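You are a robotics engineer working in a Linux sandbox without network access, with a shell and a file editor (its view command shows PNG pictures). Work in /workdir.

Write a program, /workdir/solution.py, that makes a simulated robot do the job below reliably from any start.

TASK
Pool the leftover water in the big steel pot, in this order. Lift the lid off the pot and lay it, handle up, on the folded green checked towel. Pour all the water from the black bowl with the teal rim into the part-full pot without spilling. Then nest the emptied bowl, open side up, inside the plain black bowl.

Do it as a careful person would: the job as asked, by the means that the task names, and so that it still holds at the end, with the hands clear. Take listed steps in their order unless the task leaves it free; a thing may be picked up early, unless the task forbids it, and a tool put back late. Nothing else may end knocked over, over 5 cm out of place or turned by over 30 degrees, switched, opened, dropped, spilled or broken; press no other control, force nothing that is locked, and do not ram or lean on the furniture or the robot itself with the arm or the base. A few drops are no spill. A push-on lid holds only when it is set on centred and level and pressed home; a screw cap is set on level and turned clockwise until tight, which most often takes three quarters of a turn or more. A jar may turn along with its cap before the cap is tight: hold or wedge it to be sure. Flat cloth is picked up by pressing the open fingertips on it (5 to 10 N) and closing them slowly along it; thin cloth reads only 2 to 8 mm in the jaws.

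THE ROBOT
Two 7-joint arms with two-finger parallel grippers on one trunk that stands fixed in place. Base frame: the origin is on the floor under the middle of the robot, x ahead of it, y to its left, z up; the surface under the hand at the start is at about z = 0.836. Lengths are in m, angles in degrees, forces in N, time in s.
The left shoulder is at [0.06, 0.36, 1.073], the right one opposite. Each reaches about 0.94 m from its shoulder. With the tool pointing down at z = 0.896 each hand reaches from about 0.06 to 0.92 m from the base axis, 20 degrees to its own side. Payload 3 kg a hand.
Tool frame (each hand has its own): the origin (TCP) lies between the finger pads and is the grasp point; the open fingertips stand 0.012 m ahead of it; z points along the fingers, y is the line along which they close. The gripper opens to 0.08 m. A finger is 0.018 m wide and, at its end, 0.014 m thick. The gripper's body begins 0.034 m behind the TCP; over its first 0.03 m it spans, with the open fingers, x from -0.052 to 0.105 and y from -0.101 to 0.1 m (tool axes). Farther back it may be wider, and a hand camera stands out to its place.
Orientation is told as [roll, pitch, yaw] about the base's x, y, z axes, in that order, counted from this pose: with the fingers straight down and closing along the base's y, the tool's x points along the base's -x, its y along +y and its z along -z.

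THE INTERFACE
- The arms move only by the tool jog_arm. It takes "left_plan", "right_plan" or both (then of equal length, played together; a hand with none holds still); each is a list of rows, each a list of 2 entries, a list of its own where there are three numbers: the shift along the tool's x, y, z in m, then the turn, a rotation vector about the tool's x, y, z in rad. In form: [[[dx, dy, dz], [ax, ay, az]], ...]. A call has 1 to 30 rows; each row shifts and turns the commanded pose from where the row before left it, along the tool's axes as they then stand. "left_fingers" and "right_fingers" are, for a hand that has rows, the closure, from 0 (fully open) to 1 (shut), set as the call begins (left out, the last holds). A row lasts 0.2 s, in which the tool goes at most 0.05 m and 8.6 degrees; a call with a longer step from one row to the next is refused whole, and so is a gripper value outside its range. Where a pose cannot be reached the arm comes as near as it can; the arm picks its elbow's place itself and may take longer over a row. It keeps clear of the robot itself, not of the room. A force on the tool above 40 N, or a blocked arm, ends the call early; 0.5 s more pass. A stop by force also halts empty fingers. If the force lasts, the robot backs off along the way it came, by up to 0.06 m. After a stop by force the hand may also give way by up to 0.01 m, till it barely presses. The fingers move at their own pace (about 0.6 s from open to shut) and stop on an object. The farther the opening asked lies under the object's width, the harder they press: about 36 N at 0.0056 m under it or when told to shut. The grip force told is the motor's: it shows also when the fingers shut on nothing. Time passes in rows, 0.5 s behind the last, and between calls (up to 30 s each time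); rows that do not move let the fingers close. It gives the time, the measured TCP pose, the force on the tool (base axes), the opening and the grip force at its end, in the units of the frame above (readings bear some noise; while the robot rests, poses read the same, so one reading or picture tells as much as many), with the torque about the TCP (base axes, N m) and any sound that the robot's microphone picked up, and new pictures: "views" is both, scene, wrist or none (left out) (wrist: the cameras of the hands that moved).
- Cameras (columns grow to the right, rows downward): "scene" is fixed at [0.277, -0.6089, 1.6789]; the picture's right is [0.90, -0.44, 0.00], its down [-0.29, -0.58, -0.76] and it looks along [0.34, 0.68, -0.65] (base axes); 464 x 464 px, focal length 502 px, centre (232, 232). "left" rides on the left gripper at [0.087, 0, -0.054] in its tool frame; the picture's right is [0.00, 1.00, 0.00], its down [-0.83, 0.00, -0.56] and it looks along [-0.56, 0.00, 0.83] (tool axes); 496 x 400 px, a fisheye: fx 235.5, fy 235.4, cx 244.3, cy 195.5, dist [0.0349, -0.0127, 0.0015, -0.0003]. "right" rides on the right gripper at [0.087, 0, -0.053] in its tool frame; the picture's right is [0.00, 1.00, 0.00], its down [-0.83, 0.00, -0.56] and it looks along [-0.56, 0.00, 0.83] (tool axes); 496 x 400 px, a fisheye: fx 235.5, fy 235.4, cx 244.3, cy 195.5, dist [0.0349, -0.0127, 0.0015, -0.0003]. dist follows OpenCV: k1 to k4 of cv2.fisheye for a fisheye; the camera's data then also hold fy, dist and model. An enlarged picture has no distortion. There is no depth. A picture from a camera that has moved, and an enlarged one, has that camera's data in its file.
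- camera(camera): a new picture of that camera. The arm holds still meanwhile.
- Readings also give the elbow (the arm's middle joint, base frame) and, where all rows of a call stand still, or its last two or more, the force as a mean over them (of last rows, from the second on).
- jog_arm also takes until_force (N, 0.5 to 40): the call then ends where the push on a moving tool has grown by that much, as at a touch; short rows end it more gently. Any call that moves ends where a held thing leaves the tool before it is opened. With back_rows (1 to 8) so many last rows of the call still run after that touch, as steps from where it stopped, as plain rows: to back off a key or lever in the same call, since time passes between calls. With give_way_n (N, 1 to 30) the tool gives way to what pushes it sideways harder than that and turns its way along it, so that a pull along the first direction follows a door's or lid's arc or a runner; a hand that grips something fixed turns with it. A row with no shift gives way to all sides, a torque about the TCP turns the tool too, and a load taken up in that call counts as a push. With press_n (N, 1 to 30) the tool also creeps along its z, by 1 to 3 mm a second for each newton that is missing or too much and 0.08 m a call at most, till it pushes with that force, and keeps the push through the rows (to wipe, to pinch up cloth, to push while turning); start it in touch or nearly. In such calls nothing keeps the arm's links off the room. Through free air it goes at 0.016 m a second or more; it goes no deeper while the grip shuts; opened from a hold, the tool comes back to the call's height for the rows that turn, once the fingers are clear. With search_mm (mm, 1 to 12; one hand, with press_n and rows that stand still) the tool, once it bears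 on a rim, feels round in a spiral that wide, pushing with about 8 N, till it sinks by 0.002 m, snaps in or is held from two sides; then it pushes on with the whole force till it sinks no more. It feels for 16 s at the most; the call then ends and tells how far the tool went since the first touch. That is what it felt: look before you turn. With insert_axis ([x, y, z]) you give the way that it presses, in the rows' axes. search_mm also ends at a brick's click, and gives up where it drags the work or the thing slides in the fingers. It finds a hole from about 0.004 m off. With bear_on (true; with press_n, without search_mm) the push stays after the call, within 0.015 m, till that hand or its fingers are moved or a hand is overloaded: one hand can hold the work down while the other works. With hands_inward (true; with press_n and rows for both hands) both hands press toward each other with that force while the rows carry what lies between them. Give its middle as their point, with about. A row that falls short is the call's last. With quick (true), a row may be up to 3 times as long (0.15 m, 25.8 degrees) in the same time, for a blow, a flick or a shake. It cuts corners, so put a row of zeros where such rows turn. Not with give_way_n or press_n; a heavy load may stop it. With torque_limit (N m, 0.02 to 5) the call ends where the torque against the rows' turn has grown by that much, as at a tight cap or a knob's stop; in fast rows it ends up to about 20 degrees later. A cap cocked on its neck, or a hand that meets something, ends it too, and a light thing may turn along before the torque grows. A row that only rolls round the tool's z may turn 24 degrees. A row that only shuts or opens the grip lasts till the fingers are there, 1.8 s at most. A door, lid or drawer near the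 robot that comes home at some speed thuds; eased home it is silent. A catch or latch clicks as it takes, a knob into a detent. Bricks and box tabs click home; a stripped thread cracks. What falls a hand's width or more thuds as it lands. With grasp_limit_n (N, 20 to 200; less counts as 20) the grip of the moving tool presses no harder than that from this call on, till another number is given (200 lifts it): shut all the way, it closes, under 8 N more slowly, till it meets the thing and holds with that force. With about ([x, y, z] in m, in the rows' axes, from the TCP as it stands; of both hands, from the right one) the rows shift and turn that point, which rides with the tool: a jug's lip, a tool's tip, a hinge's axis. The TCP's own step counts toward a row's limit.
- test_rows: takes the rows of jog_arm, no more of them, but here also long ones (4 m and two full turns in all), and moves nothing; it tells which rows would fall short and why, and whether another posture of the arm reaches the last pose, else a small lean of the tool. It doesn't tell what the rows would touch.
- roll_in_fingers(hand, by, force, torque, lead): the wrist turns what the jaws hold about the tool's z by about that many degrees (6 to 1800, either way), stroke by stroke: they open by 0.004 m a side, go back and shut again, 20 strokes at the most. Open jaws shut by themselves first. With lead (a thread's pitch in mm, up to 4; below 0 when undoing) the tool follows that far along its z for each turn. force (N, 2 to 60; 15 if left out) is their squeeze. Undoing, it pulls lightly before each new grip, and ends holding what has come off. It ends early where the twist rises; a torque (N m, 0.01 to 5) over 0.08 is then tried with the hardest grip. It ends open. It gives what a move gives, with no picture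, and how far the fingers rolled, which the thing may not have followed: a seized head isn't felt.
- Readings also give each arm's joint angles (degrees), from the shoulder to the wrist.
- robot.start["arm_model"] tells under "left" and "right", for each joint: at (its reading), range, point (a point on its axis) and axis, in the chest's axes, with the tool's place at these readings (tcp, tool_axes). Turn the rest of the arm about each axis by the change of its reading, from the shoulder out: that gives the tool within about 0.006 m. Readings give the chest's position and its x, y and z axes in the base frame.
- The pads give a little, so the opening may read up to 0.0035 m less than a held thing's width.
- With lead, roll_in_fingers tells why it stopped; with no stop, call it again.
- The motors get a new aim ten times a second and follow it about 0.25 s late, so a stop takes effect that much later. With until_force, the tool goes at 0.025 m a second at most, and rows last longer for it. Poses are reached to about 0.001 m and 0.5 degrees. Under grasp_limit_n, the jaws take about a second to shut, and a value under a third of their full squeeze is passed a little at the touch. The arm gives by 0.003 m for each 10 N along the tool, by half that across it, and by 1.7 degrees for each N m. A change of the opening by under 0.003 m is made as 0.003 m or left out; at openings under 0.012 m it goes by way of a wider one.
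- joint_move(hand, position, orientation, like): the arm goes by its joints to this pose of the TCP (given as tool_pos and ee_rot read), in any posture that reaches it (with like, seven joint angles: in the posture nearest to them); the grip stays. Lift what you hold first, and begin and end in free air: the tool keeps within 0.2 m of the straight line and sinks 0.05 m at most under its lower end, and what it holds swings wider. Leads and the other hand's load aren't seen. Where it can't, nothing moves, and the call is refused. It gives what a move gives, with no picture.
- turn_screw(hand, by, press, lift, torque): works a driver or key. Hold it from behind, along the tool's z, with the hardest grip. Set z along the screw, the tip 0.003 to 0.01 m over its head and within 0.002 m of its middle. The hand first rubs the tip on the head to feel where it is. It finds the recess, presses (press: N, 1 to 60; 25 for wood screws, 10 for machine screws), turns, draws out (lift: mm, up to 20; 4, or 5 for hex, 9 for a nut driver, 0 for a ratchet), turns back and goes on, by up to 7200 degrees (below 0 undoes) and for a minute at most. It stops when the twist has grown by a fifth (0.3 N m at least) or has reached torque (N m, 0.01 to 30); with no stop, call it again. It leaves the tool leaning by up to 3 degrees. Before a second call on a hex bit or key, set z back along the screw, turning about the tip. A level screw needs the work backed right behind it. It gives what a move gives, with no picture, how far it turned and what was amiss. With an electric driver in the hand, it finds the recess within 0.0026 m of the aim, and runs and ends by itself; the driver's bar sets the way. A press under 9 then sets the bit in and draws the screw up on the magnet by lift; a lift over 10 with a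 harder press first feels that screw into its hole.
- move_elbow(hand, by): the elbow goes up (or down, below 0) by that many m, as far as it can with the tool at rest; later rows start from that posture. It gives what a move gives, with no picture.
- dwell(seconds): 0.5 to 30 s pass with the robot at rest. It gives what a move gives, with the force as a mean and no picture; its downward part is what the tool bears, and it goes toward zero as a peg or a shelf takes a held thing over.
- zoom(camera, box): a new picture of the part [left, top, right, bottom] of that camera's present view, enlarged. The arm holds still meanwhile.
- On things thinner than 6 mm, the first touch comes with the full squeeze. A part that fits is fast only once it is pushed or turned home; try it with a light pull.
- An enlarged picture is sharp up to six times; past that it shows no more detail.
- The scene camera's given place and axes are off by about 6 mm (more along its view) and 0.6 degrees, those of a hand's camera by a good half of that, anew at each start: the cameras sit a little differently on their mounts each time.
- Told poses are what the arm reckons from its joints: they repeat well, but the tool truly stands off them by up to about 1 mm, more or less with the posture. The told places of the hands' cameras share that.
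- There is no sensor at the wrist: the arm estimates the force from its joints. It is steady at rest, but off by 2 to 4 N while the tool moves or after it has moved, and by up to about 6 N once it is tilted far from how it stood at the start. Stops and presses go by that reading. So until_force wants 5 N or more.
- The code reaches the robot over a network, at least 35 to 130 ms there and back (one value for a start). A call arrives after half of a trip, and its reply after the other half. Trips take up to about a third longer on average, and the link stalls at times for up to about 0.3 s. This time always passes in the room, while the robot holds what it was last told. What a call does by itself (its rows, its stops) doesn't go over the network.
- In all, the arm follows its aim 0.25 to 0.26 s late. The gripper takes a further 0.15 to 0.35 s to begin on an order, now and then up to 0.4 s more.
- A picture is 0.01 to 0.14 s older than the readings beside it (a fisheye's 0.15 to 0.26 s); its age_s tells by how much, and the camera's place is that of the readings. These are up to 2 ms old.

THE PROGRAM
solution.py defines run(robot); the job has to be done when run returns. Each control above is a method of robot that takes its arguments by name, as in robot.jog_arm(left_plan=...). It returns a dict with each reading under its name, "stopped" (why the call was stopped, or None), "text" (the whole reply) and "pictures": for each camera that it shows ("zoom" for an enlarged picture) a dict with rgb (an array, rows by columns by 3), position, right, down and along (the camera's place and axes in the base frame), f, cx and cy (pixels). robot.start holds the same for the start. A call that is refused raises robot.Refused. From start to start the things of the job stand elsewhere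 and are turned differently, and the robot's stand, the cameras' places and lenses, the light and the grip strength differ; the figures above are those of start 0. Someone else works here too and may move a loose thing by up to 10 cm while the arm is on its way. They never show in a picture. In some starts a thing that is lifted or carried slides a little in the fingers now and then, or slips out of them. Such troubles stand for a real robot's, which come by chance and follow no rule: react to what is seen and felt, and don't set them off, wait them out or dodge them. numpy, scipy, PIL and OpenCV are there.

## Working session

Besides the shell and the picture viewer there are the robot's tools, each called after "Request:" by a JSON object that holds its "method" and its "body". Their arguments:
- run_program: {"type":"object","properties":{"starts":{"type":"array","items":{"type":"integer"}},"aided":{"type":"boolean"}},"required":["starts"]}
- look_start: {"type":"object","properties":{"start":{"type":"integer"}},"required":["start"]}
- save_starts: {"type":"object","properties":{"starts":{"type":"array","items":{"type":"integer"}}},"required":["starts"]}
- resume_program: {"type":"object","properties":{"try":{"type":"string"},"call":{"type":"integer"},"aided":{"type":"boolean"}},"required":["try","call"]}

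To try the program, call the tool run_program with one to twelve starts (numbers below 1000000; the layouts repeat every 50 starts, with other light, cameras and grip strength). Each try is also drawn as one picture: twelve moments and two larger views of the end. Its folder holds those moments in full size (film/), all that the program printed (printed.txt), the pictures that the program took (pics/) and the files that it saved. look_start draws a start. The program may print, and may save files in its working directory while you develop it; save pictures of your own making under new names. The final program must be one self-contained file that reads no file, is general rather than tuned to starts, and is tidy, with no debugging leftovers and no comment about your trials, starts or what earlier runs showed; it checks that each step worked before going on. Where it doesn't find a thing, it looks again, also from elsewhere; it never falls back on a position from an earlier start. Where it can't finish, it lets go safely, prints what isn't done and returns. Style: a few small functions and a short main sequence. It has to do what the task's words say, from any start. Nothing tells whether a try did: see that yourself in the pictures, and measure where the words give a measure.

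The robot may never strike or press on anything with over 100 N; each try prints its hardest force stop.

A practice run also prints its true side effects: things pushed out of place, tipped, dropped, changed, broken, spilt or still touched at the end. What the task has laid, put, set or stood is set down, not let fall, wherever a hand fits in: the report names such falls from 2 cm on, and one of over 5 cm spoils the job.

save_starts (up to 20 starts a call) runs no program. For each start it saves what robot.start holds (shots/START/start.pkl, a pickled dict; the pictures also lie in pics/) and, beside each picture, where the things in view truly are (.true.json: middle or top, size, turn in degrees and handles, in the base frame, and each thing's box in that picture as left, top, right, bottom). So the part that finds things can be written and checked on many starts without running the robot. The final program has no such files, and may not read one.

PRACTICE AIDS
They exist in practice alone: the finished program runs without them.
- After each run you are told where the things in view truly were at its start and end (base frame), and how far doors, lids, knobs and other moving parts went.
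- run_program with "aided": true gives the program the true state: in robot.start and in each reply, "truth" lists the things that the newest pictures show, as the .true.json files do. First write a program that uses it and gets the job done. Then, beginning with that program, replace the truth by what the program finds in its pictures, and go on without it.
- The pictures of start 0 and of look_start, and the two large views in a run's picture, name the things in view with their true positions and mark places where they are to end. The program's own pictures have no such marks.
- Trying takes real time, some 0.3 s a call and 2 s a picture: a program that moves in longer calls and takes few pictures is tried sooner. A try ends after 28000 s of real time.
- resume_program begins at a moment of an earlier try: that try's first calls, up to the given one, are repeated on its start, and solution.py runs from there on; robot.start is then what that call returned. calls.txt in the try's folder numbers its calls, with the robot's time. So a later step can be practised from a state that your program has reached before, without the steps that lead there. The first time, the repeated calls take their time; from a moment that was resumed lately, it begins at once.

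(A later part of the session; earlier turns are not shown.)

View /workdir/dev/t.png

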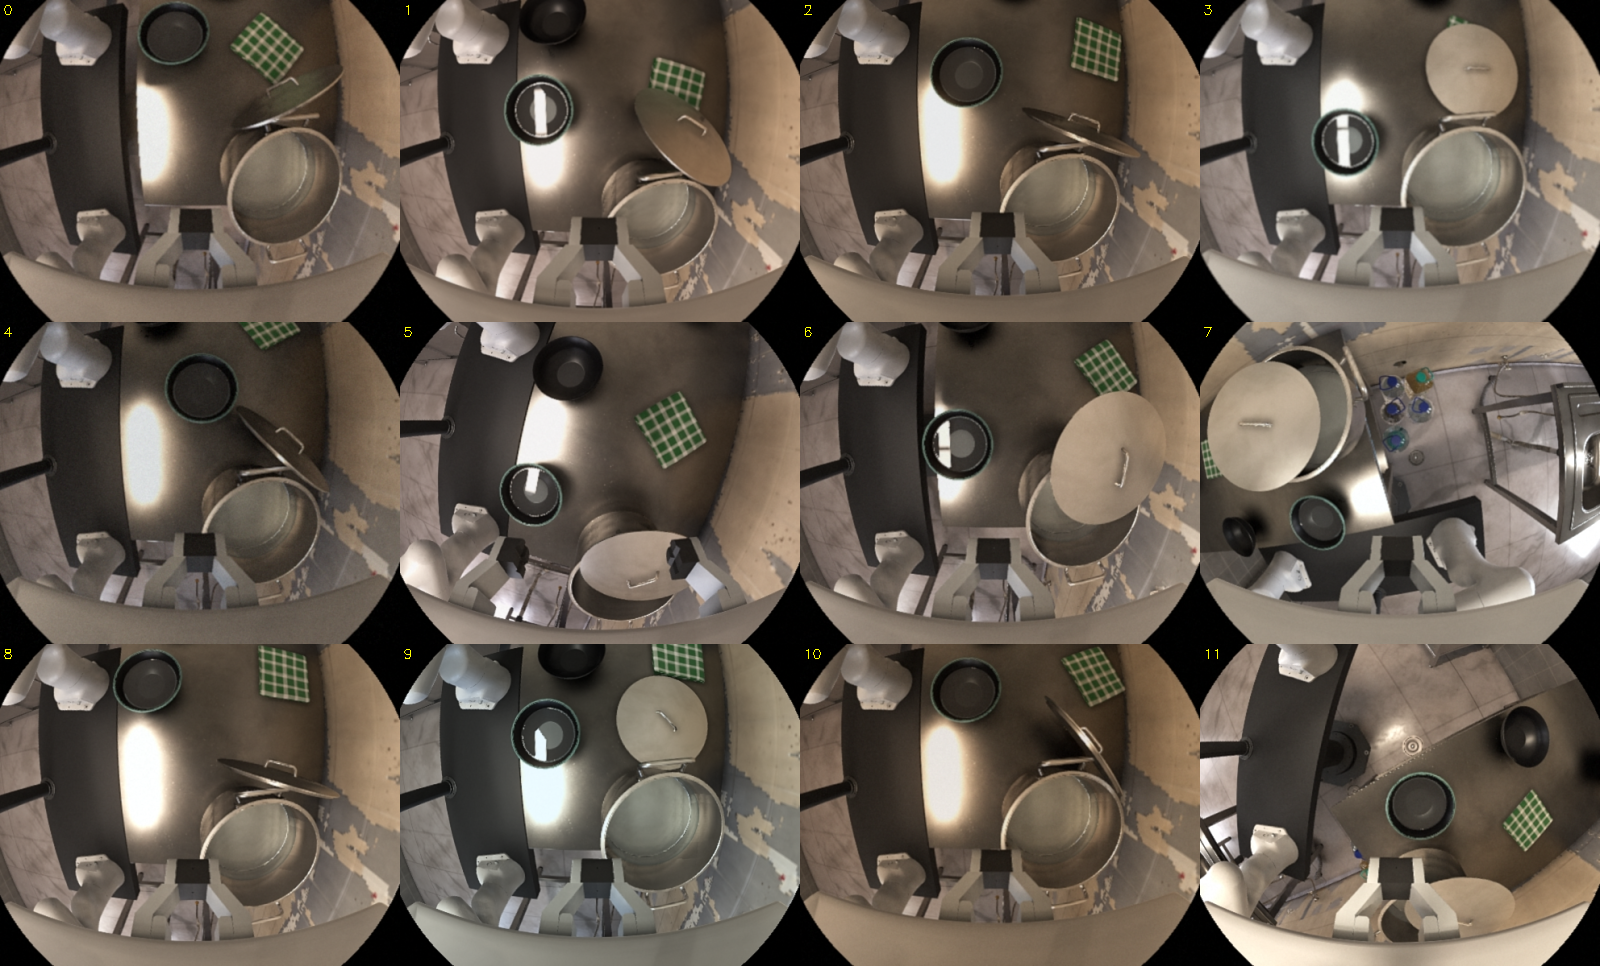

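```bash
cd /workdir && cat mk.sh && wc -l src/*.py && cat src/1_head.py src/2_eyes.py src/3_arm.py
```

```text
cd /workdir; cat src/[1-6]_*.py > solution.py; cp solution.py clean.py
[ "$1" = dev ] && cat src/hooks.py $2 >> solution.py
python3 -m py_compile solution.py && wc -l solution.py
  117 src/1_head.py
  180 src/2_eyes.py
  253 src/3_arm.py
   62 src/4_find.py
   95 src/5_plan.py
  244 src/6_steps.py
   17 src/drop.py
    7 src/drop_only.py
   22 src/faults.py
   77 src/hooks.py
   13 src/probe.py
 1087 total
"""Lay the pot's lid on the towel, pour the teal-rimmed bowl into the pot, nest it in the black bowl.

Lengths are in metres and angles in degrees, in the robot's base frame. A "key" is a pose written as
[x, y, z, yaw, tilt_x, tilt_y]. A "grip" is the tool's pose in the frame of what the keys move, and a
"hold" is {arm: grip} for the arms that move it.
"""
import itertools

import cv2
import numpy as np
from scipy.optimize import least_squares
from scipy.spatial import cKDTree
from scipy.spatial.transform import Rotation, Slerp

TABLE = 0.836
BOWL_R, BOWL_H = 0.083, 0.065
LID_R, LID_EDGE, LID_BAR = 0.131, 0.008, 0.030     # radius; heights of its edge and handle bar over its foot
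POT_R, POT_EARS_R, POT_RIM, POT_TOP = 0.128, 0.165, TABLE + 0.173, TABLE + 0.211
TOWEL_SIDE, TOWEL_TOP = 0.16, TABLE + 0.017
RIM = TABLE + BOWL_H                               # height of a standing bowl's rim
HIGH = POT_TOP + 0.03                              # height at which fingers or the lid clear the pot
BOWL_HIGH = POT_TOP + 0.025 + BOWL_H               # height of the rim of a bowl that clears the pot
NEST_TILT = (0, -9)                                # the slant at which a held bowl goes into the other
YAWS = np.arange(-180, 180, 15)


class Failed(Exception):
    """A step cannot be finished as it was begun."""


# ---------------------------------------------------------------- poses

def heading(angle):
    """The level unit vector of a bearing."""
    return np.array([np.cos(np.radians(angle)), np.sin(np.radians(angle))])


def bearing(vector):
    return np.degrees(np.arctan2(vector[..., 1], vector[..., 0]))


def wrap(angle):
    return (angle + 180) % 360 - 180


def apart(a, b):
    """The distance between places, seen from above."""
    return np.linalg.norm(a[..., :2] - b[..., :2], axis=-1)


def key(xy, z, yaw, tilt=(0, 0)):
    return np.array([*xy[:2], z, yaw, *tilt], float)


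def raised(pose, by):
    return pose + [0, 0, by, 0, 0, 0]


def between(start, end, count):
    """Evenly spaced keys, turning the short way round."""
    return np.linspace(start, key(end, end[2], start[3] + wrap(end[3] - start[3]), end[4:]), count)


def matrix(keys):
    """4x4 poses of keys: tilted about a level axis, then turned about the vertical."""
    flat = np.reshape(keys, (-1, 6))
    tilt = Rotation.from_rotvec(np.pad(flat[:, 4:], ((0, 0), (0, 1))), degrees=True)
    poses = np.tile(np.eye(4), (len(flat), 1, 1))
    poses[:, :3, :3] = (Rotation.from_euler("z", flat[:, 3:4], degrees=True) * tilt).as_matrix()
    poses[:, :3, 3] = flat[:, :3]
    return poses.reshape(np.shape(keys)[:-1] + (4, 4))


def as_key(pose):
    """The inverse of matrix, for one pose."""
    up = pose[2, :3]
    axis = np.array([up[1], -up[0], 0])
    tilt = axis / (np.linalg.norm(axis) + 1e-12) * np.degrees(np.arccos(np.clip(up[2], -1, 1)))
    level = pose[:3, :3] @ Rotation.from_rotvec(-tilt, degrees=True).as_matrix()
    return np.array([*pose[:3, 3], bearing(level[:, 0]), *tilt[:2]])


def rigid(shift, turn=(0, 0, 0)):
    """The 4x4 pose of a shift and a rotation vector (radians)."""
    pose = np.eye(4)
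    pose[:3, :3], pose[:3, 3] = Rotation.from_rotvec(turn).as_matrix(), shift
    return pose


def difference(a, b):
    """The shift and the rotation vector (radians) that lead from pose a to pose b, in a's axes."""
    step = np.linalg.inv(a) @ b
    return step[..., :3, 3], Rotation.from_matrix(step[..., :3, :3]).as_rotvec()


FREE = np.diag([-1.0, 1.0, -1.0, 1.0])                       # an empty hand, fingers straight down
LOOKOUT = matrix(key((0.02, 0), 0.42, 0, (0, 20))) @ FREE    # the hand's camera high over a place
WATCH = matrix(key((-0.17, 0), 0.27, 0)) @ FREE              # the hand's camera over and beside a place

# Where the pouring hand and the helping hand take a bowl's wall (origin amid the rim), leaning as it does there.
POURING = matrix(key((0.0705, 0), -0.025, 0, (0, 25)))
HELPING = matrix(key((-0.0755, 0), -0.015, 180, (0, 35)))


def astride(wall, flip):
    """The grip on that place of a bowl's wall; flip, 90 or -90, tells which finger is inside."""
    return wall @ matrix(key((0, 0), 0, flip)) @ FREE


def lid_grip(tilt):
    """The grip on the lid (origin under its foot, x along the handle), leaning by `tilt`."""
    return matrix(key((0, 0), LID_BAR - 0.004, 0, tilt)) @ FREE


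def backed(hold, by=0.06):
    """The same hold with the tools drawn back along their fingers."""
    return {arm: grip @ rigid([0, 0, -by]) for arm, grip in hold.items()}


# ---------------------------------------------------------------- seeing

PIXEL = 0.002     # scale of the top views, in which round things are circles


class View:
    """A hand camera's picture in log colours, freed of its cast and exposure."""

    def __init__(self, picture):
        self.camera = picture
        self.axes = np.array([picture["right"], picture["down"], picture["along"]])
        colours = np.log(picture["rgb"].astype(np.float32) + 8)
        middle = colours[:len(colours) * 3 // 5, 60:-60].reshape(-1, 3)
        self.colours = colours - np.median(middle - middle[:, 1:2], 0) - np.median(middle[:, 1])
        glare = picture["rgb"][..., 0] > 190     # the hue of what is nearly white is not to be trusted
        self.colours[glare] = self.colours[glare].mean(-1, keepdims=True)

    def project(self, points):
        """The pixels (column, row) where points show, and which of them are in clear view."""
        camera, (rows, columns, _) = self.camera, self.colours.shape
        x, y, depth = np.moveaxis((points - camera["position"]) @ self.axes.T, -1, 0)
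        off = np.hypot(x, y) + 1e-9
        angle = np.arctan2(off, depth)
        spread = angle * np.polyval([*camera["dist"][::-1], 1], angle ** 2) / off
        u, v = camera["cx"] + camera["f"] * spread * x, camera["cy"] + camera["fy"] * spread * y
        clear = (angle < 1.02) & (y < 0.55 * depth)     # the lens is dark beyond; the hand fills the bottom
        return np.stack([u, v], -1), clear & (u > 1) & (u < columns - 2) & (v > 1) & (v < rows - 2)

    def sample(self, places, z):
        """The colours of a 2D array of places at height z, and which of them are in view."""
        pixels, seen = self.project(np.dstack([places, np.full(places.shape[:2], z)]))
        return cv2.remap(self.colours, pixels.astype(np.float32), None, cv2.INTER_CUBIC), seen


def grid(half):
    """The offsets of a square top view's pixels from its middle."""
    steps = np.arange(-round(half / PIXEL), round(half / PIXEL) + 1) * PIXEL
    return np.stack(np.meshgrid(steps, steps, indexing="ij"), -1)


def blur(image, width):
    return cv2.GaussianBlur(image.astype(np.float32), (0, 0), width / PIXEL)


def match(image, kernel):
    return cv2.filter2D(image.astype(np.float32), -1, kernel.astype(np.float32), borderType=cv2.BORDER_CONSTANT)


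def ring(radius, width=0.0016, lobes=0):
    """A kernel that averages along a circle; with lobes, weighted by the circle's normal to that power."""
    offsets = grid(radius + 3 * width) @ [1, 1j]
    weights = np.exp(-0.5 * ((np.abs(offsets) - radius) / width) ** 2)
    return weights / weights.sum() * (np.exp(1j * lobes * np.angle(offsets)) if lobes else 1)


def slopes(colours, seen):
    """Brightness gradients as complex numbers, scaled so that any clear edge has a length near 1."""
    along_x, along_y = np.gradient(blur(colours.mean(-1), 0.0016))
    slope = (along_x + 1j * along_y) * (blur(seen, 0.003) > 0.98)
    return slope / np.hypot(np.abs(slope), 0.02 + 0.5 * blur(np.abs(slope), 0.005))


def outline(slope, radius, lobes):
    """How much of a circle round each place runs along edges: of either kind (2 lobes), or dark inside (1)."""
    kernel = ring(radius, lobes=lobes)
    return match((slope ** lobes).real, kernel.real) + match((slope ** lobes).imag, kernel.imag)


def tealness(colours, seen):
    """0 to 1: more green than red, and about as much blue as green."""
    over_red, over_blue = colours[..., 1] - colours[..., 0], colours[..., 1] - colours[..., 2]
    return np.clip((over_red - 0.05) / 0.1, 0, 1) * (np.abs(over_blue + 0.03) < 0.04 + 0.4 * over_red) * seen


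def score_teal(view, places, z):
    """Scores each place as the middle of a thin teal ring."""
    teal = tealness(*view.sample(places, z - 0.004))
    beside = np.maximum(match(teal, ring(BOWL_R - 0.02)), match(teal, ring(BOWL_R + 0.015)))
    return match(blur(teal, 0.002), ring(BOWL_R - 0.0025)) - beside


def score_black(view, places, z):
    """Scores a dark disc of a bowl's size that has no teal rim."""
    colours, seen = view.sample(places, z - 0.001)
    slope = slopes(colours, seen)
    pale = match((colours.mean(-1) > 0.2) & seen, ring(0.05, 0.012))
    teal = match(tealness(colours, seen), ring(BOWL_R - 0.003))
    return np.minimum(outline(slope, BOWL_R, 1), outline(slope, BOWL_R, 2)) - teal - 0.5 * pale


def score_lid(view, places, z):
    """Scores a bright disc of the lid's size."""
    colours, seen = view.sample(places, z + LID_EDGE)
    slope = slopes(colours, seen)
    dark = match((colours.mean(-1) < -0.2) & seen, ring(0.09, 0.012))
    return (outline(slope, LID_R, 2) - outline(slope, LID_R, 1)) / 2 - 0.5 * dark


def score_pot(view, places, z):
    """Scores the pot by the outline of its lid or by its thin, bright rim."""
    colours, seen = view.sample(places, z)
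    ridges = cv2.morphologyEx(blur(colours.mean(-1), 0.001), cv2.MORPH_TOPHAT, np.ones((7, 7)))
    ridges = np.clip(ridges / 0.25 - 0.2, 0, 1) * seen * (1 - tealness(colours, seen))
    beside = (match(ridges, ring(POT_R - 0.016)) + match(ridges, ring(POT_R + 0.012))) / 2
    return np.maximum(score_lid(view, places, z), match(ridges, ring(POT_R - 0.002)) - beside)


def score_towel(view, places, z):
    """Scores the share of a square that shows green checks; the dark table counts against it, a lid does not."""
    colours, seen = view.sample(places, z - 0.008)
    green = (colours[..., 1] - np.maximum(colours[..., 0], colours[..., 2]) > 0.12) & seen
    cloth = cv2.morphologyEx((blur(green, 0.003) > 0.5).astype(np.uint8), cv2.MORPH_CLOSE, np.ones((13, 13)))
    votes, offsets = np.where(cloth, 1, -0.5 * (colours.mean(-1) < 0)) * seen, grid(0.75 * TOWEL_SIDE)
    squares = [np.maximum(abs(offsets @ heading(a)), abs(offsets @ heading(a + 90))) < TOWEL_SIDE / 2
               for a in range(0, 90, 6)]
    return np.max([match(votes, square / square.sum()) for square in squares], axis=0)


def peak(score, view, near, reach, z):
    """The best score within reach of a place, and where it is to a fraction of a pixel."""
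    offsets = grid(reach + 0.15)
    scores = np.where(np.abs(offsets).max(-1) <= reach, score(view, near[:2] + offsets, z), -1)
    top = np.unravel_index(np.argmax(scores), scores.shape)
    close = np.linalg.norm(offsets - offsets[top], axis=-1) < 2.5 * PIXEL
    weights = np.maximum(scores[close] - 0.85 * scores[top], 1e-9)
    return scores[top], near[:2] + weights @ offsets[close] / weights.sum()


def locate(score, view, near, reach, z):
    """As peak, but then also a little higher and lower, since the camera's own height is not exact."""
    _, near = peak(score, view, near, reach, z)
    fits = [(*peak(score, view, near, 0.05, z + rise), rise) for rise in np.arange(-0.012, 0.013, 0.003)]
    return max(fits, key=lambda fit: fit[0] * (1 - 10 * abs(fit[2])))[:2]


def rim_pose(view, guess):
    """The key of the teal rim near a guess, fitted to the picture, and the share of it that shows as teal."""
    colours = cv2.GaussianBlur(view.colours, (0, 0), 1)
    teal = tealness(colours - [0, 0.03, 0.03], view.camera["rgb"][..., 1] > 40) > 0.5
    depth = cv2.distanceTransform(teal.astype(np.uint8), cv2.DIST_L2, 5)
    spine = np.argwhere(teal & (depth >= cv2.dilate(depth, np.ones((3, 3))) - 0.5))[:, ::-1]
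    circle = np.c_[(BOWL_R - 0.0015) * heading(np.arange(0, 360, 0.5)).T, np.full(720, -0.003), np.ones(720)]

    def pose(fit):
        return guess + np.insert(fit, 3, 0) * [1, 1, 1, 0, 600, 600]

    def pixels(fit):
        return view.project((circle @ matrix(pose(fit)).T)[:, :3])[0]

    fit = np.zeros(5)
    for scale in np.ptp(pixels(fit), axis=0).max() * np.array([0.06, 0.02, 0.008]):
        near = spine[cKDTree(pixels(fit)).query(spine)[0] < 4 * scale]
        if len(near) < 50:
            return guess, 0
        fit = least_squares(lambda fit: cKDTree(pixels(fit)).query(near)[0], fit,
                            loss="cauchy", f_scale=scale, x_scale=0.01, max_nfev=30).x
    return pose(fit), np.mean(cKDTree(np.argwhere(teal)[:, ::-1]).query(pixels(fit))[0] < 3)


def handle_yaw(view, lid, z):
    """The bearing of the bar in the middle of the lid, whose edges all run one way."""
    offsets = grid(0.04)
    along_x, along_y = np.gradient(blur(view.sample(lid[:2] + offsets, z + LID_BAR)[0].mean(-1), 0.0016))
    middle = np.linalg.norm(offsets, axis=-1) < 0.022
    return np.degrees(np.angle(-np.sum((along_x + 1j * along_y)[middle] ** 2))) / 2


def wall_line(view, pot, angles):
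    """The line behind the pot where the dark table ends at the lighter wall: support, bearing and offset."""
    offsets, along, lines = np.arange(POT_R, 0.5, PIXEL), np.arange(-0.9, 0.9, 0.012), []
    for angle in angles:
        places = pot + offsets[:, None, None] * heading(angle) + along[:, None] * heading(angle + 90)
        colours, seen = view.sample(places, TABLE)
        light = colours.mean(-1)
        fine, broad = (np.roll(light, -n, 0) - np.roll(light, n, 0) for n in (1, 6))
        support = (np.clip(np.minimum(2 * fine, broad), -0.1, 0.4) * seen * np.roll(seen, -6, 0))[6:-6].sum(1)
        lines.append((support.max(), angle, pot @ heading(angle) + offsets[6 + np.argmax(support)]))
    return max(lines)


# ---------------------------------------------------------------- arms

# Balls (x, y, z, radius) that cover the fingers, the hand, its camera and the wrist, in the tool's frame.
HAND_BALLS = np.array(
    [(x, y, z, 0.012) for x in (-0.022, 0.022) for y in (-0.09, -0.045, 0, 0.045, 0.09) for z in (-0.045, -0.09)]
    + [(0, -0.027, 0, 0.008), (0, 0.027, 0, 0.008), (0.09, 0, -0.06, 0.028), (-0.03, 0, -0.07, 0.03)]
    + [(0, 0, -0.14, 0.055), (0, 0, -0.2, 0.06), (0, 0, -0.25, 0.06)])


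class Arm:
    """One arm: its readings, the pose it was last told, and its kinematics for planning."""

    def __init__(self, cell, side):
        self.cell, self.side = cell, side
        model, chest = cell.readings["arm_model"][side], cell.readings["chest position"]
        self.at, self.range, self.axes = (np.array(model[name]) for name in ("at", "range", "axis"))
        self.points, self.tcp = np.add(model["point"], chest), np.add(model["tcp"], chest)
        self.tool_axes = np.array(model["tool_axes"]).T
        self.shoulder = self.points[0]
        self.outward = np.sign(self.shoulder[1])
        self.aim = self.tool()

    def reading(self, name):
        return np.array(self.cell.readings[f"{self.side}_{name}"])

    def tool(self):
        """The measured pose of the tool."""
        turn = Rotation.from_euler("xyz", self.reading("ee_rot"), degrees=True)
        return rigid(self.reading("tool_pos"), turn.as_rotvec()) @ FREE

    def where(self, grip=FREE):
        """The key of what is held by that grip."""
        return as_key(self.aim @ np.linalg.inv(grip))

    def is_at(self, pose):
        shift, turn = difference(pose, self.tool())
        return np.linalg.norm(shift) < 0.008 and np.linalg.norm(turn) < 0.06

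    def grips(self):
        """Whether the jaws press on something as thin as a bowl's wall or the lid's handle."""
        return 0.0012 < self.reading("width") < 0.012 and self.reading("grip_force") > 5

    def reckon(self, rows, trust):
        """Carries the told pose on by the rows, then draws it toward the measured one."""
        for shift, turn in rows:
            self.aim = self.aim @ rigid(shift, turn)
        trust = trust if self.is_at(self.aim) else 1
        self.aim = self.aim @ rigid(*trust * np.array(difference(self.aim, self.tool())))

    def chain(self, joints):
        """Joint axes, joint places and tool poses for many sets of joint angles."""
        turn, shift = np.tile(np.eye(3), (len(joints), 1, 1)), np.zeros((len(joints), 3))
        axes, points = [], []
        for axis, point, angle in zip(self.axes, self.points, (joints - self.at).T):
            axes.append(turn @ axis)
            points.append(turn @ point + shift)
            turn = turn @ Rotation.from_rotvec(np.outer(angle, axis), degrees=True).as_matrix()
            shift = points[-1] - turn @ point
        tools = np.tile(np.eye(4), (len(joints), 1, 1))
        tools[:, :3, :3], tools[:, :3, 3] = turn @ self.tool_axes, turn @ self.tcp + shift
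        return np.stack(axes, 1), np.stack(points, 1), tools

    def solve(self, joints, goals, rounds):
        """Damped least-squares inverse kinematics; gives the joints and how far the tools stay off."""
        middle, half = self.range.mean(1), np.ptp(self.range, axis=1) / 2
        for _ in range(rounds):
            axes, points, tools = self.chain(joints)
            twist = Rotation.from_matrix(goals[:, :3, :3] @ tools[:, :3, :3].transpose(0, 2, 1)).as_rotvec()
            miss = np.hstack([goals[:, :3, 3] - tools[:, :3, 3], 0.3 * twist])
            jacobian = np.concatenate([np.cross(axes, tools[:, None, :3, 3] - points), 0.3 * axes], 2)
            ease = -0.15 * ((joints - middle) / half) ** 5 - 0.15 * np.radians(joints) * [0, 0, 1, 0, 0, 0, 0]
            rest = miss - np.einsum("nj,njk->nk", ease, jacobian)
            pull = np.linalg.solve(jacobian.transpose(0, 2, 1) @ jacobian + 2e-4 * np.eye(6), rest[..., None])
            step = np.degrees(ease + (jacobian @ pull)[..., 0])
            step *= 20 / np.maximum(np.abs(step).max(1, keepdims=True), 20)
            joints = np.clip(joints + step, *self.range.T)
        return joints, np.linalg.norm(miss, axis=1)

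    def natural(self, tools):
        """The joints, elbow up, for tools that point roughly down."""
        swing = bearing(tools[:, :3, 3] - self.shoulder)
        joints = np.tile([0.0, 0, 0, 110, 0, 70, 0], (len(tools), 1))
        joints[:, 0] = -self.outward * swing
        middle = self.range[6].mean()
        joints[:, 6] = middle + wrap(self.outward * (bearing(-tools[:, :3, 0]) - swing) - middle)
        return self.solve(joints, tools, 20)[0]

    def follow(self, tools, from_here):
        """For ways (n, steps, 4, 4): the joints along them, and ratings of their margins (1 is ample)."""
        joints = np.tile(self.reading("joint angles"), (len(tools), 1)) if from_here else self.natural(tools[:, 0])
        course, ratings = [], []
        for goals in tools.transpose(1, 0, 2, 3):
            joints, miss = self.solve(joints, goals, 6)
            margin = np.minimum(joints - self.range[:, 0], self.range[:, 1] - joints).min(1)
            stretch, fold = joints[:, 3] - 30, joints[:, 5]
            ratings.append(np.min([margin / 20, stretch / 20, fold / 20, 2.5 - miss / 0.002], axis=0))
            course.append(joints)
        return np.stack(course, 1), np.stack(ratings, 1)

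    def balls(self, joints):
        """Centres and radii of balls that cover the hand, wrist, forearm and elbow."""
        _, points, tools = self.chain(joints)
        hand = np.einsum("nij,bj->nbi", tools[:, :3, :3], HAND_BALLS[:, :3]) + tools[:, None, :3, 3]
        share = np.linspace(0, 1, 5)[:, None]
        forearm = points[:, None, 3] * share + points[:, None, 5] * (1 - share)
        return np.concatenate([hand, forearm], 1), np.r_[HAND_BALLS[:, 3], 0.09, 0.085, 0.07, 0.07, 0.08]


class Cell:
    """The robot, and what is known of the things round it."""

    SHAPES = {"pot": [(POT_EARS_R, POT_TOP)], "teal bowl": [(BOWL_R, RIM)], "black bowl": [(BOWL_R, RIM)],
              "lid": [(LID_R, TOWEL_TOP + 0.012), (0.05, TOWEL_TOP + 0.034)]}     # upright cylinders: radius, top

    def __init__(self, robot):
        self.robot, self.readings = robot, dict(robot.start)
        self.arms = [Arm(self, "left"), Arm(self, "right")]
        self.places = {}                  # the lid has a place of its own once it is off the pot
        self.wall = None                  # its normal and offset
        self.handle = 0                   # bearing of the lid's handle
        self.hold, self.rest = {}, None   # what grips the thing in hand, and a key where that can be put down

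    def call(self, name, **arguments):
        try:
            reply = getattr(self.robot, name)(**arguments)
        except self.robot.Refused as refusal:
            raise Failed(f"{name} was refused: {refusal}") from refusal
        self.readings.update(reply)
        return reply

    def other(self, arm):
        return self.arms[arm is self.arms[0]]

    def arm_for(self, name):
        return min(self.arms, key=lambda arm: apart(arm.shoulder, self.places[name]))

    def room(self, centres, radii, skip):
        """The least gap between balls and the table, the wall, the trunk and the things not skipped."""
        posts = [(self.places[name], *shape) for name, shapes in self.SHAPES.items() for shape in shapes
                 if name in self.places and name not in skip]
        posts += [(arm.shoulder, 0.11, arm.shoulder[2]) for arm in self.arms] + [(np.array([-0.16, 0]), 0.04, 2)]
        gaps = [centres[..., 2] - TABLE] + ([self.wall[1] - centres[..., :2] @ self.wall[0]] if self.wall else [])
        for place, radius, top in posts:
            out, over = apart(centres, place) - radius, centres[..., 2] - top
            gaps.append(np.hypot(np.maximum(out, 0), np.maximum(over, 0)) + np.minimum(np.maximum(out, over), 0))
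        return (np.min(gaps, axis=0) - radii).min(-1)


def rate(hold, ways, skip=(), from_here=False):
    """Rates ways (n, steps, 6) by joint margins and room: 1 is ample, under 0 will not do.

    Of good ways, those that begin nearer the present joint angles rate a little higher.
    """
    ways = np.array(ways)
    ratings, bodies, turning = [], [], 0
    for arm, grip in hold.items():
        course, margins = arm.follow(matrix(ways) @ grip, from_here)
        centres, radii = arm.balls(course.reshape(-1, 7))
        ratings += [margins.ravel(), arm.cell.room(centres, radii, skip) / 0.02]
        bodies.append(centres)
        turning += np.linalg.norm(course[:, 0] - arm.reading("joint angles"), axis=1) / len(hold)
    if from_here:
        idle = arm.cell.other(arm)
        bodies.append(idle.balls(idle.reading("joint angles")[None])[0])
    for one, two in itertools.permutations(bodies, 2):
        gaps = np.linalg.norm(one[:, radii > 0.04, None] - two[:, None], axis=-1) - radii[radii > 0.04, None] - radii
        ratings.append(gaps.min((1, 2)) / 0.02 - 1)
    ratings = np.clip(np.min(ratings, axis=0), -10, 2).reshape(len(ways), -1)
    return np.minimum(ratings.min(1), 0.9) + 0.1 * ratings.mean(1) - 0.05 - turning / 1500


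def best(hold, ways, skip=(), cost=0, from_here=False):
    """The highest rating less cost, and the way that has it."""
    merits = rate(hold, ways, skip, from_here) - cost
    return merits.max(), ways[np.argmax(merits)]


# ---------------------------------------------------------------- moving

def jog(arms, rows, closure=None, **options):
    """Plays one list of rows for each arm; gives why the call stopped, or None."""
    for arm, plan in zip(arms, rows):
        options[f"{arm.side}_plan"] = np.asarray(plan).tolist()
        if closure is not None:
            options[f"{arm.side}_fingers"] = closure
    reply = arms[0].cell.call("jog_arm", **options)
    cut_short = reply["stopped"] or "out of reach" in reply["text"]
    for arm, plan in zip(arms, rows):
        arm.reckon(plan, 1 if cut_short else 0.25 if len(arms) == 1 and closure is None else 0)
    return reply["stopped"]


def set_jaws(arms, width):
    jog(list(arms), np.zeros((len(arms), 1, 2, 3)), 1 - width / 0.08)


def glide(tracks, speed=0.2, spin=35.0, **options):
    """Moves tools along tracks {arm: poses} in smooth strokes of that top pace; gives why it stopped, or None."""
    steps = [np.linalg.norm(difference(poses[:-1], poses[1:]), axis=-1) for poses in tracks.values()]
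    times = np.max([np.maximum(length / speed, np.degrees(angle) / spin) for length, angle in steps], axis=0)
    clock = np.r_[0, np.cumsum(times + 1e-9)]
    strokes = int(np.ceil(clock[-1] / 3.95))
    share = np.linspace(0, 1, max(2, int(np.ceil(7.5 * clock[-1] / strokes))) + 1)
    for stroke in range(strokes):
        moments = np.minimum((stroke + share ** 2 * (3 - 2 * share)) / strokes, 1) * clock[-1]
        rows = []
        for poses in tracks.values():
            turns = Slerp(clock, Rotation.from_matrix(poses[:, :3, :3]))(moments)
            places = np.stack([np.interp(moments, clock, column) for column in poses[:, :3, 3].T], 1)
            back = turns[:-1].inv()
            rows.append(np.stack([back.apply(np.diff(places, axis=0)), (back * turns[1:]).as_rotvec()], 1))
        stopped = jog(list(tracks), rows, **options)
        if stopped:
            return stopped
    return None


def move(hold, keys, **options):
    """Moves a hold through the keys, making up once for any shortfall; a touch that was asked for ends it."""
    for way in (keys, keys[-1:]):
        tracks = {}
        for arm, grip in hold.items():
            corners = [arm.where(grip), *way]
            tracks[arm] = matrix(np.vstack([between(a, b, 12) for a, b in zip(corners, corners[1:])])) @ grip
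        stopped = glide(tracks, **options)
        if not all(arm.grips() for arm in hold if arm in arm.cell.hold):
            raise Failed("what was held has left the fingers")
        if stopped and "until_force" not in options:
            raise Failed(stopped)
        if stopped or all(arm.is_at(poses[-1]) for arm, poses in tracks.items()):
            return
    raise Failed("an arm did not get where it was sent")


def travel(hold, goal, **options):
    """Takes one hand to a key through free air, by the best of a few detours and either way round."""
    (arm, grip), = hold.items()
    start, ways, costs = arm.where(grip), [], []
    for turns, late, up, draw in itertools.product((-360, 0, 360), (0, 0.5), (0, 0.1), (0, 0.25)):
        end = key(goal, goal[2], start[3] + wrap(goal[3] - start[3]) + turns, goal[4:])
        middle = end + (0.5 - late) * (start - end)
        middle[:2] += draw * (arm.shoulder - middle[:3])[:2]
        middle[2] = (start[2] + end[2]) / 2 + up
        ways.append(np.vstack([np.linspace(start, middle, 9)[1:], np.linspace(middle, end, 9)[1:]]))
        costs.append(abs(end[3] - start[3]) / 900 + 0.4 * late + 2 * up + draw)
    move(hold, best(hold, ways, cost=np.array(costs), from_here=True)[1], **options)


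def park(arm):
    """Takes an empty hand out of the way."""
    travel({arm: FREE}, key(arm.shoulder[:2] + 0.36 * heading(30 * arm.outward), 1.25, 0))
```

```bash
cd /workdir && cat src/4_find.py src/5_plan.py
```

```text
# ---------------------------------------------------------------- finding

# For each thing: how a view is scored for it, at what height, and the least scores that count near its last
# place and anywhere. Near its last place, a corner of the towel that peeps from under the lid is enough.
LOOKS = {"pot": (score_pot, POT_RIM, 0.27, 0.4), "lid": (score_lid, TOWEL_TOP, 0.35, 0.45),
         "towel": (score_towel, TOWEL_TOP, 0.012, 0.5), "teal bowl": (score_teal, RIM, 0.2, 0.3),
         "black bowl": (score_black, RIM, 0.27, 0.4)}
AHEAD, AHEAD_REACH = np.array([0.8, 0.1]), 0.62     # the square in front of the robot that is searched
STANDPOINTS = np.array([(0.42, 0.4), (0.42, 0.05), (0.42, -0.25), (0.62, 0.25), (0.42, 0.62)])


def look(arm):
    return View(arm.cell.call("camera", camera=arm.side)["pictures"][arm.side])


def look_from(hold, place, z):
    """Takes a hand's camera to a place, from whichever side suits the arm, and looks."""
    (arm, _), = hold.items()
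    travel(hold, best(hold, [[key(place, z, yaw)] for yaw in YAWS], from_here=True)[1][0])
    return look(arm)


def notice(cell, name, views, anywhere=False):
    """Looks for a thing round its last place, or anywhere; notes it and tells whether it showed."""
    score, z, least, sure = LOOKS[name]
    near, reach, least = (AHEAD, AHEAD_REACH, sure) if anywhere else (cell.places[name], 0.13, least)
    merit, place, view = max(((*locate(score, view, near, reach, z), view) for view in views), key=lambda fit: fit[0])
    if merit >= least:
        cell.places[name] = place
        if name == ("lid" if "lid" in cell.places else "pot"):
            cell.handle = handle_yaw(view, place, z)
    return merit >= least


def find(cell, name, view):
    """Finds a thing again in a view, and gives how far it is from its last place."""
    last = cell.places[name]
    if not notice(cell, name, [view]):
        raise Failed(f"the {name} is not to be seen where it was")
    return apart(cell.places[name], last)


def survey(cell):
    """Looks over the table from one standpoint after another until every thing in sight has been found."""
    left, right = cell.arms
    views = [look(left), look(right)]
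    park(right)
    views.append(look_from({left: LOOKOUT}, STANDPOINTS[0], TABLE))
    cell.places.pop("lid", None)
    missing = set(LOOKS)
    for place in STANDPOINTS[1:]:
        views.append(look_from({left: LOOKOUT}, place, TABLE))
        missing = {name for name in missing if not notice(cell, name, views, anywhere=True)}
        if missing in ({"lid"}, {"towel"}, set()):     # the lid may be on the pot, or on the towel
            break
    if missing - {"lid"} - set(cell.places):
        raise Failed(f"not found: {', '.join(missing - {'lid'})}")
    if cell.wall is None:
        _, angle, offset = max(wall_line(view, cell.places["pot"], np.arange(-75, 76)) for view in views)
        cell.wall = (heading(angle), offset)


# ---------------------------------------------------------------- planning

def column(xy, first, last, yaw):
    """A way straight up or down."""
    return np.linspace(key(xy, first, yaw), key(xy, last, yaw), 4)


def clearance(cell, places, skip):
    """How far places are from the wall and from the outlines of all things but one."""
    gaps = [apart(places, cell.places[name]) - shapes[0][0] for name, shapes in cell.SHAPES.items()
            if name in cell.places and name != skip]
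    return np.min([cell.wall[1] - places @ cell.wall[0], *gaps], axis=0)


def lid_spot(cell, arm, draw):
    """The free place for the lid, which is wider than the towel, nearest the towel's middle drawn toward an arm."""
    aim = cell.places["towel"] + draw * heading(bearing(arm.shoulder[:2] - cell.places["towel"]))
    spots = aim + grid(0.06).reshape(-1, 2)
    lacking = np.maximum(LID_R + 0.012 - clearance(cell, spots, "lid"), 0)
    return spots[np.argmin(apart(spots, aim) + 10 * lacking)]


def plan_lid(cell, name):
    """The hold for the lid, the key to take it at and the key to lay it at."""
    place = cell.places[name]
    z = POT_RIM if name == "pot" else TOWEL_TOP if apart(place, cell.places["towel"]) < 0.2 else TABLE
    takes = [column(place, z, HIGH + 0.02, cell.handle + flip) for flip in (0, 180)]
    tilts, plans = [(0, 0), (0, 15), (0, -15), (0, -30), (15, 0), (-15, 0)], []
    for arm, tilt, draw in itertools.product(cell.arms, tilts, (0, 0.02)):
        hold, spot = {arm: lid_grip(tilt)}, lid_spot(cell, arm, draw)
        taken, take = best(hold, takes, [name])
        laid, lay = best(hold, [column(spot, TOWEL_TOP, HIGH + 0.02, yaw) for yaw in YAWS], ["lid"])
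        plans.append((min(taken, laid) - np.hypot(*tilt) / 40 - 40 * draw, hold, take[0], lay[0]))
    return max(plans, key=lambda plan: plan[0])[1:]


def pour_ways(pot):
    """Ways that tip the bowl about its lip, which stays over the pot's middle and sinks toward it."""
    return np.array([[key(pot - heading(yaw + side) * BOWL_R * heading(tilt)[0],
                          BOWL_HIGH - 0.045 * min(tilt / 60, 1) + BOWL_R * heading(tilt)[1],
                          yaw, tilt * heading(side + 90)) for tilt in np.linspace(0, 90, 7)]
                     for yaw in YAWS for side in range(90, 271, 30)])


def rate_pours(hold, pours):
    """As rate, preferring to pour straight away from the hand."""
    return rate(hold, pours) - 0.1 * np.abs(pours[:, -1, 4]) / 90


def shortlist(merits, ways):
    """The indices of the eight best ways, no two of which begin at the same yaw."""
    order = np.argsort(-merits)
    return order[np.sort(np.unique(ways[order, 0, 3], return_index=True)[1])[:8]]


def plan_carry(cell, main):
    """The two hands' hold, and their way from the bowl's place, or a roomier one nearby, to over the pot."""
    pours = pour_ways(cell.places["pot"])
    lifts = np.array([column(spot, RIM, BOWL_HIGH, yaw) for spot in open_spots(cell) for yaw in YAWS])
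    shifts = apart(lifts[:, 0], cell.places["teal bowl"])
    plans = []
    for flip, other_flip in itertools.product((-90, 90), repeat=2):
        pouring, helping = {main: astride(POURING, flip)}, {cell.other(main): astride(HELPING, other_flip)}
        hold, poured = pouring | helping, rate_pours(pouring, pours)
        ends = np.minimum(rate(hold, pours[:, :1]), rate(backed(helping, 0.08), pours[:, :1]))
        ends = np.minimum(ends, poured.max()) - 0.3 * (poured < 0.5)
        starts = np.minimum(rate(hold, lifts, ["teal bowl"]), rate(backed(hold), lifts[:, :1], ["teal bowl"]))
        starts -= shifts + 0.25 * (shifts > 0)
        pairs = list(itertools.product(shortlist(starts, lifts), shortlist(ends, pours)))
        ways = [np.vstack([lifts[a], between(lifts[a, -1], pours[b, 0], 6)[1:]]) for a, b in pairs]
        for (a, b), way, merit in zip(pairs, ways, rate(hold, ways, ["teal bowl"])):
            extra = 0.15 * (starts[a] + ends[b]) - abs(way[-1, 3] - way[0, 3]) / 2000
            plans.append((min(merit, starts[a], ends[b]) + extra, hold, way))
    return max(plans, key=lambda plan: plan[0])[1:]


def open_spots(cell):
    """Places within the things' span, and so on the table, to which the teal bowl can be slid straight."""
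    teal, axes = cell.places["teal bowl"], np.array([cell.wall[0], heading(bearing(cell.wall[0]) + 90)])
    span = (np.array(list(cell.places.values())) - teal) @ axes.T
    shifts = np.array(list(itertools.product(np.arange(-2, 4), np.arange(-7, 8)))) * 0.04
    shifts = shifts[((shifts >= span.min(0)) & (shifts <= span.max(0))).all(1)] @ axes
    gaps = clearance(cell, teal + np.linspace(0, 1, 6)[:, None, None] * shifts, "teal bowl") - BOWL_R
    return teal + shifts[(gaps >= np.minimum(gaps[0], 0.02) - 0.005).all(0)]


def plan_nest(cell, hold):
    """The yaw at which to bring the bowl down into the black one, the hand rather on the robot's side."""
    (arm, _), = hold.items()
    black = cell.places["black bowl"]
    ways = [np.linspace(key(black, RIM + 0.02, yaw, NEST_TILT), key(black, BOWL_HIGH, yaw), 4) for yaw in YAWS]
    beyond = np.maximum(heading(YAWS - bearing(black - arm.shoulder[:2]))[0], 0)
    return best(hold, ways, ["black bowl"], 0.2 * beyond)[1][0, 3]
```

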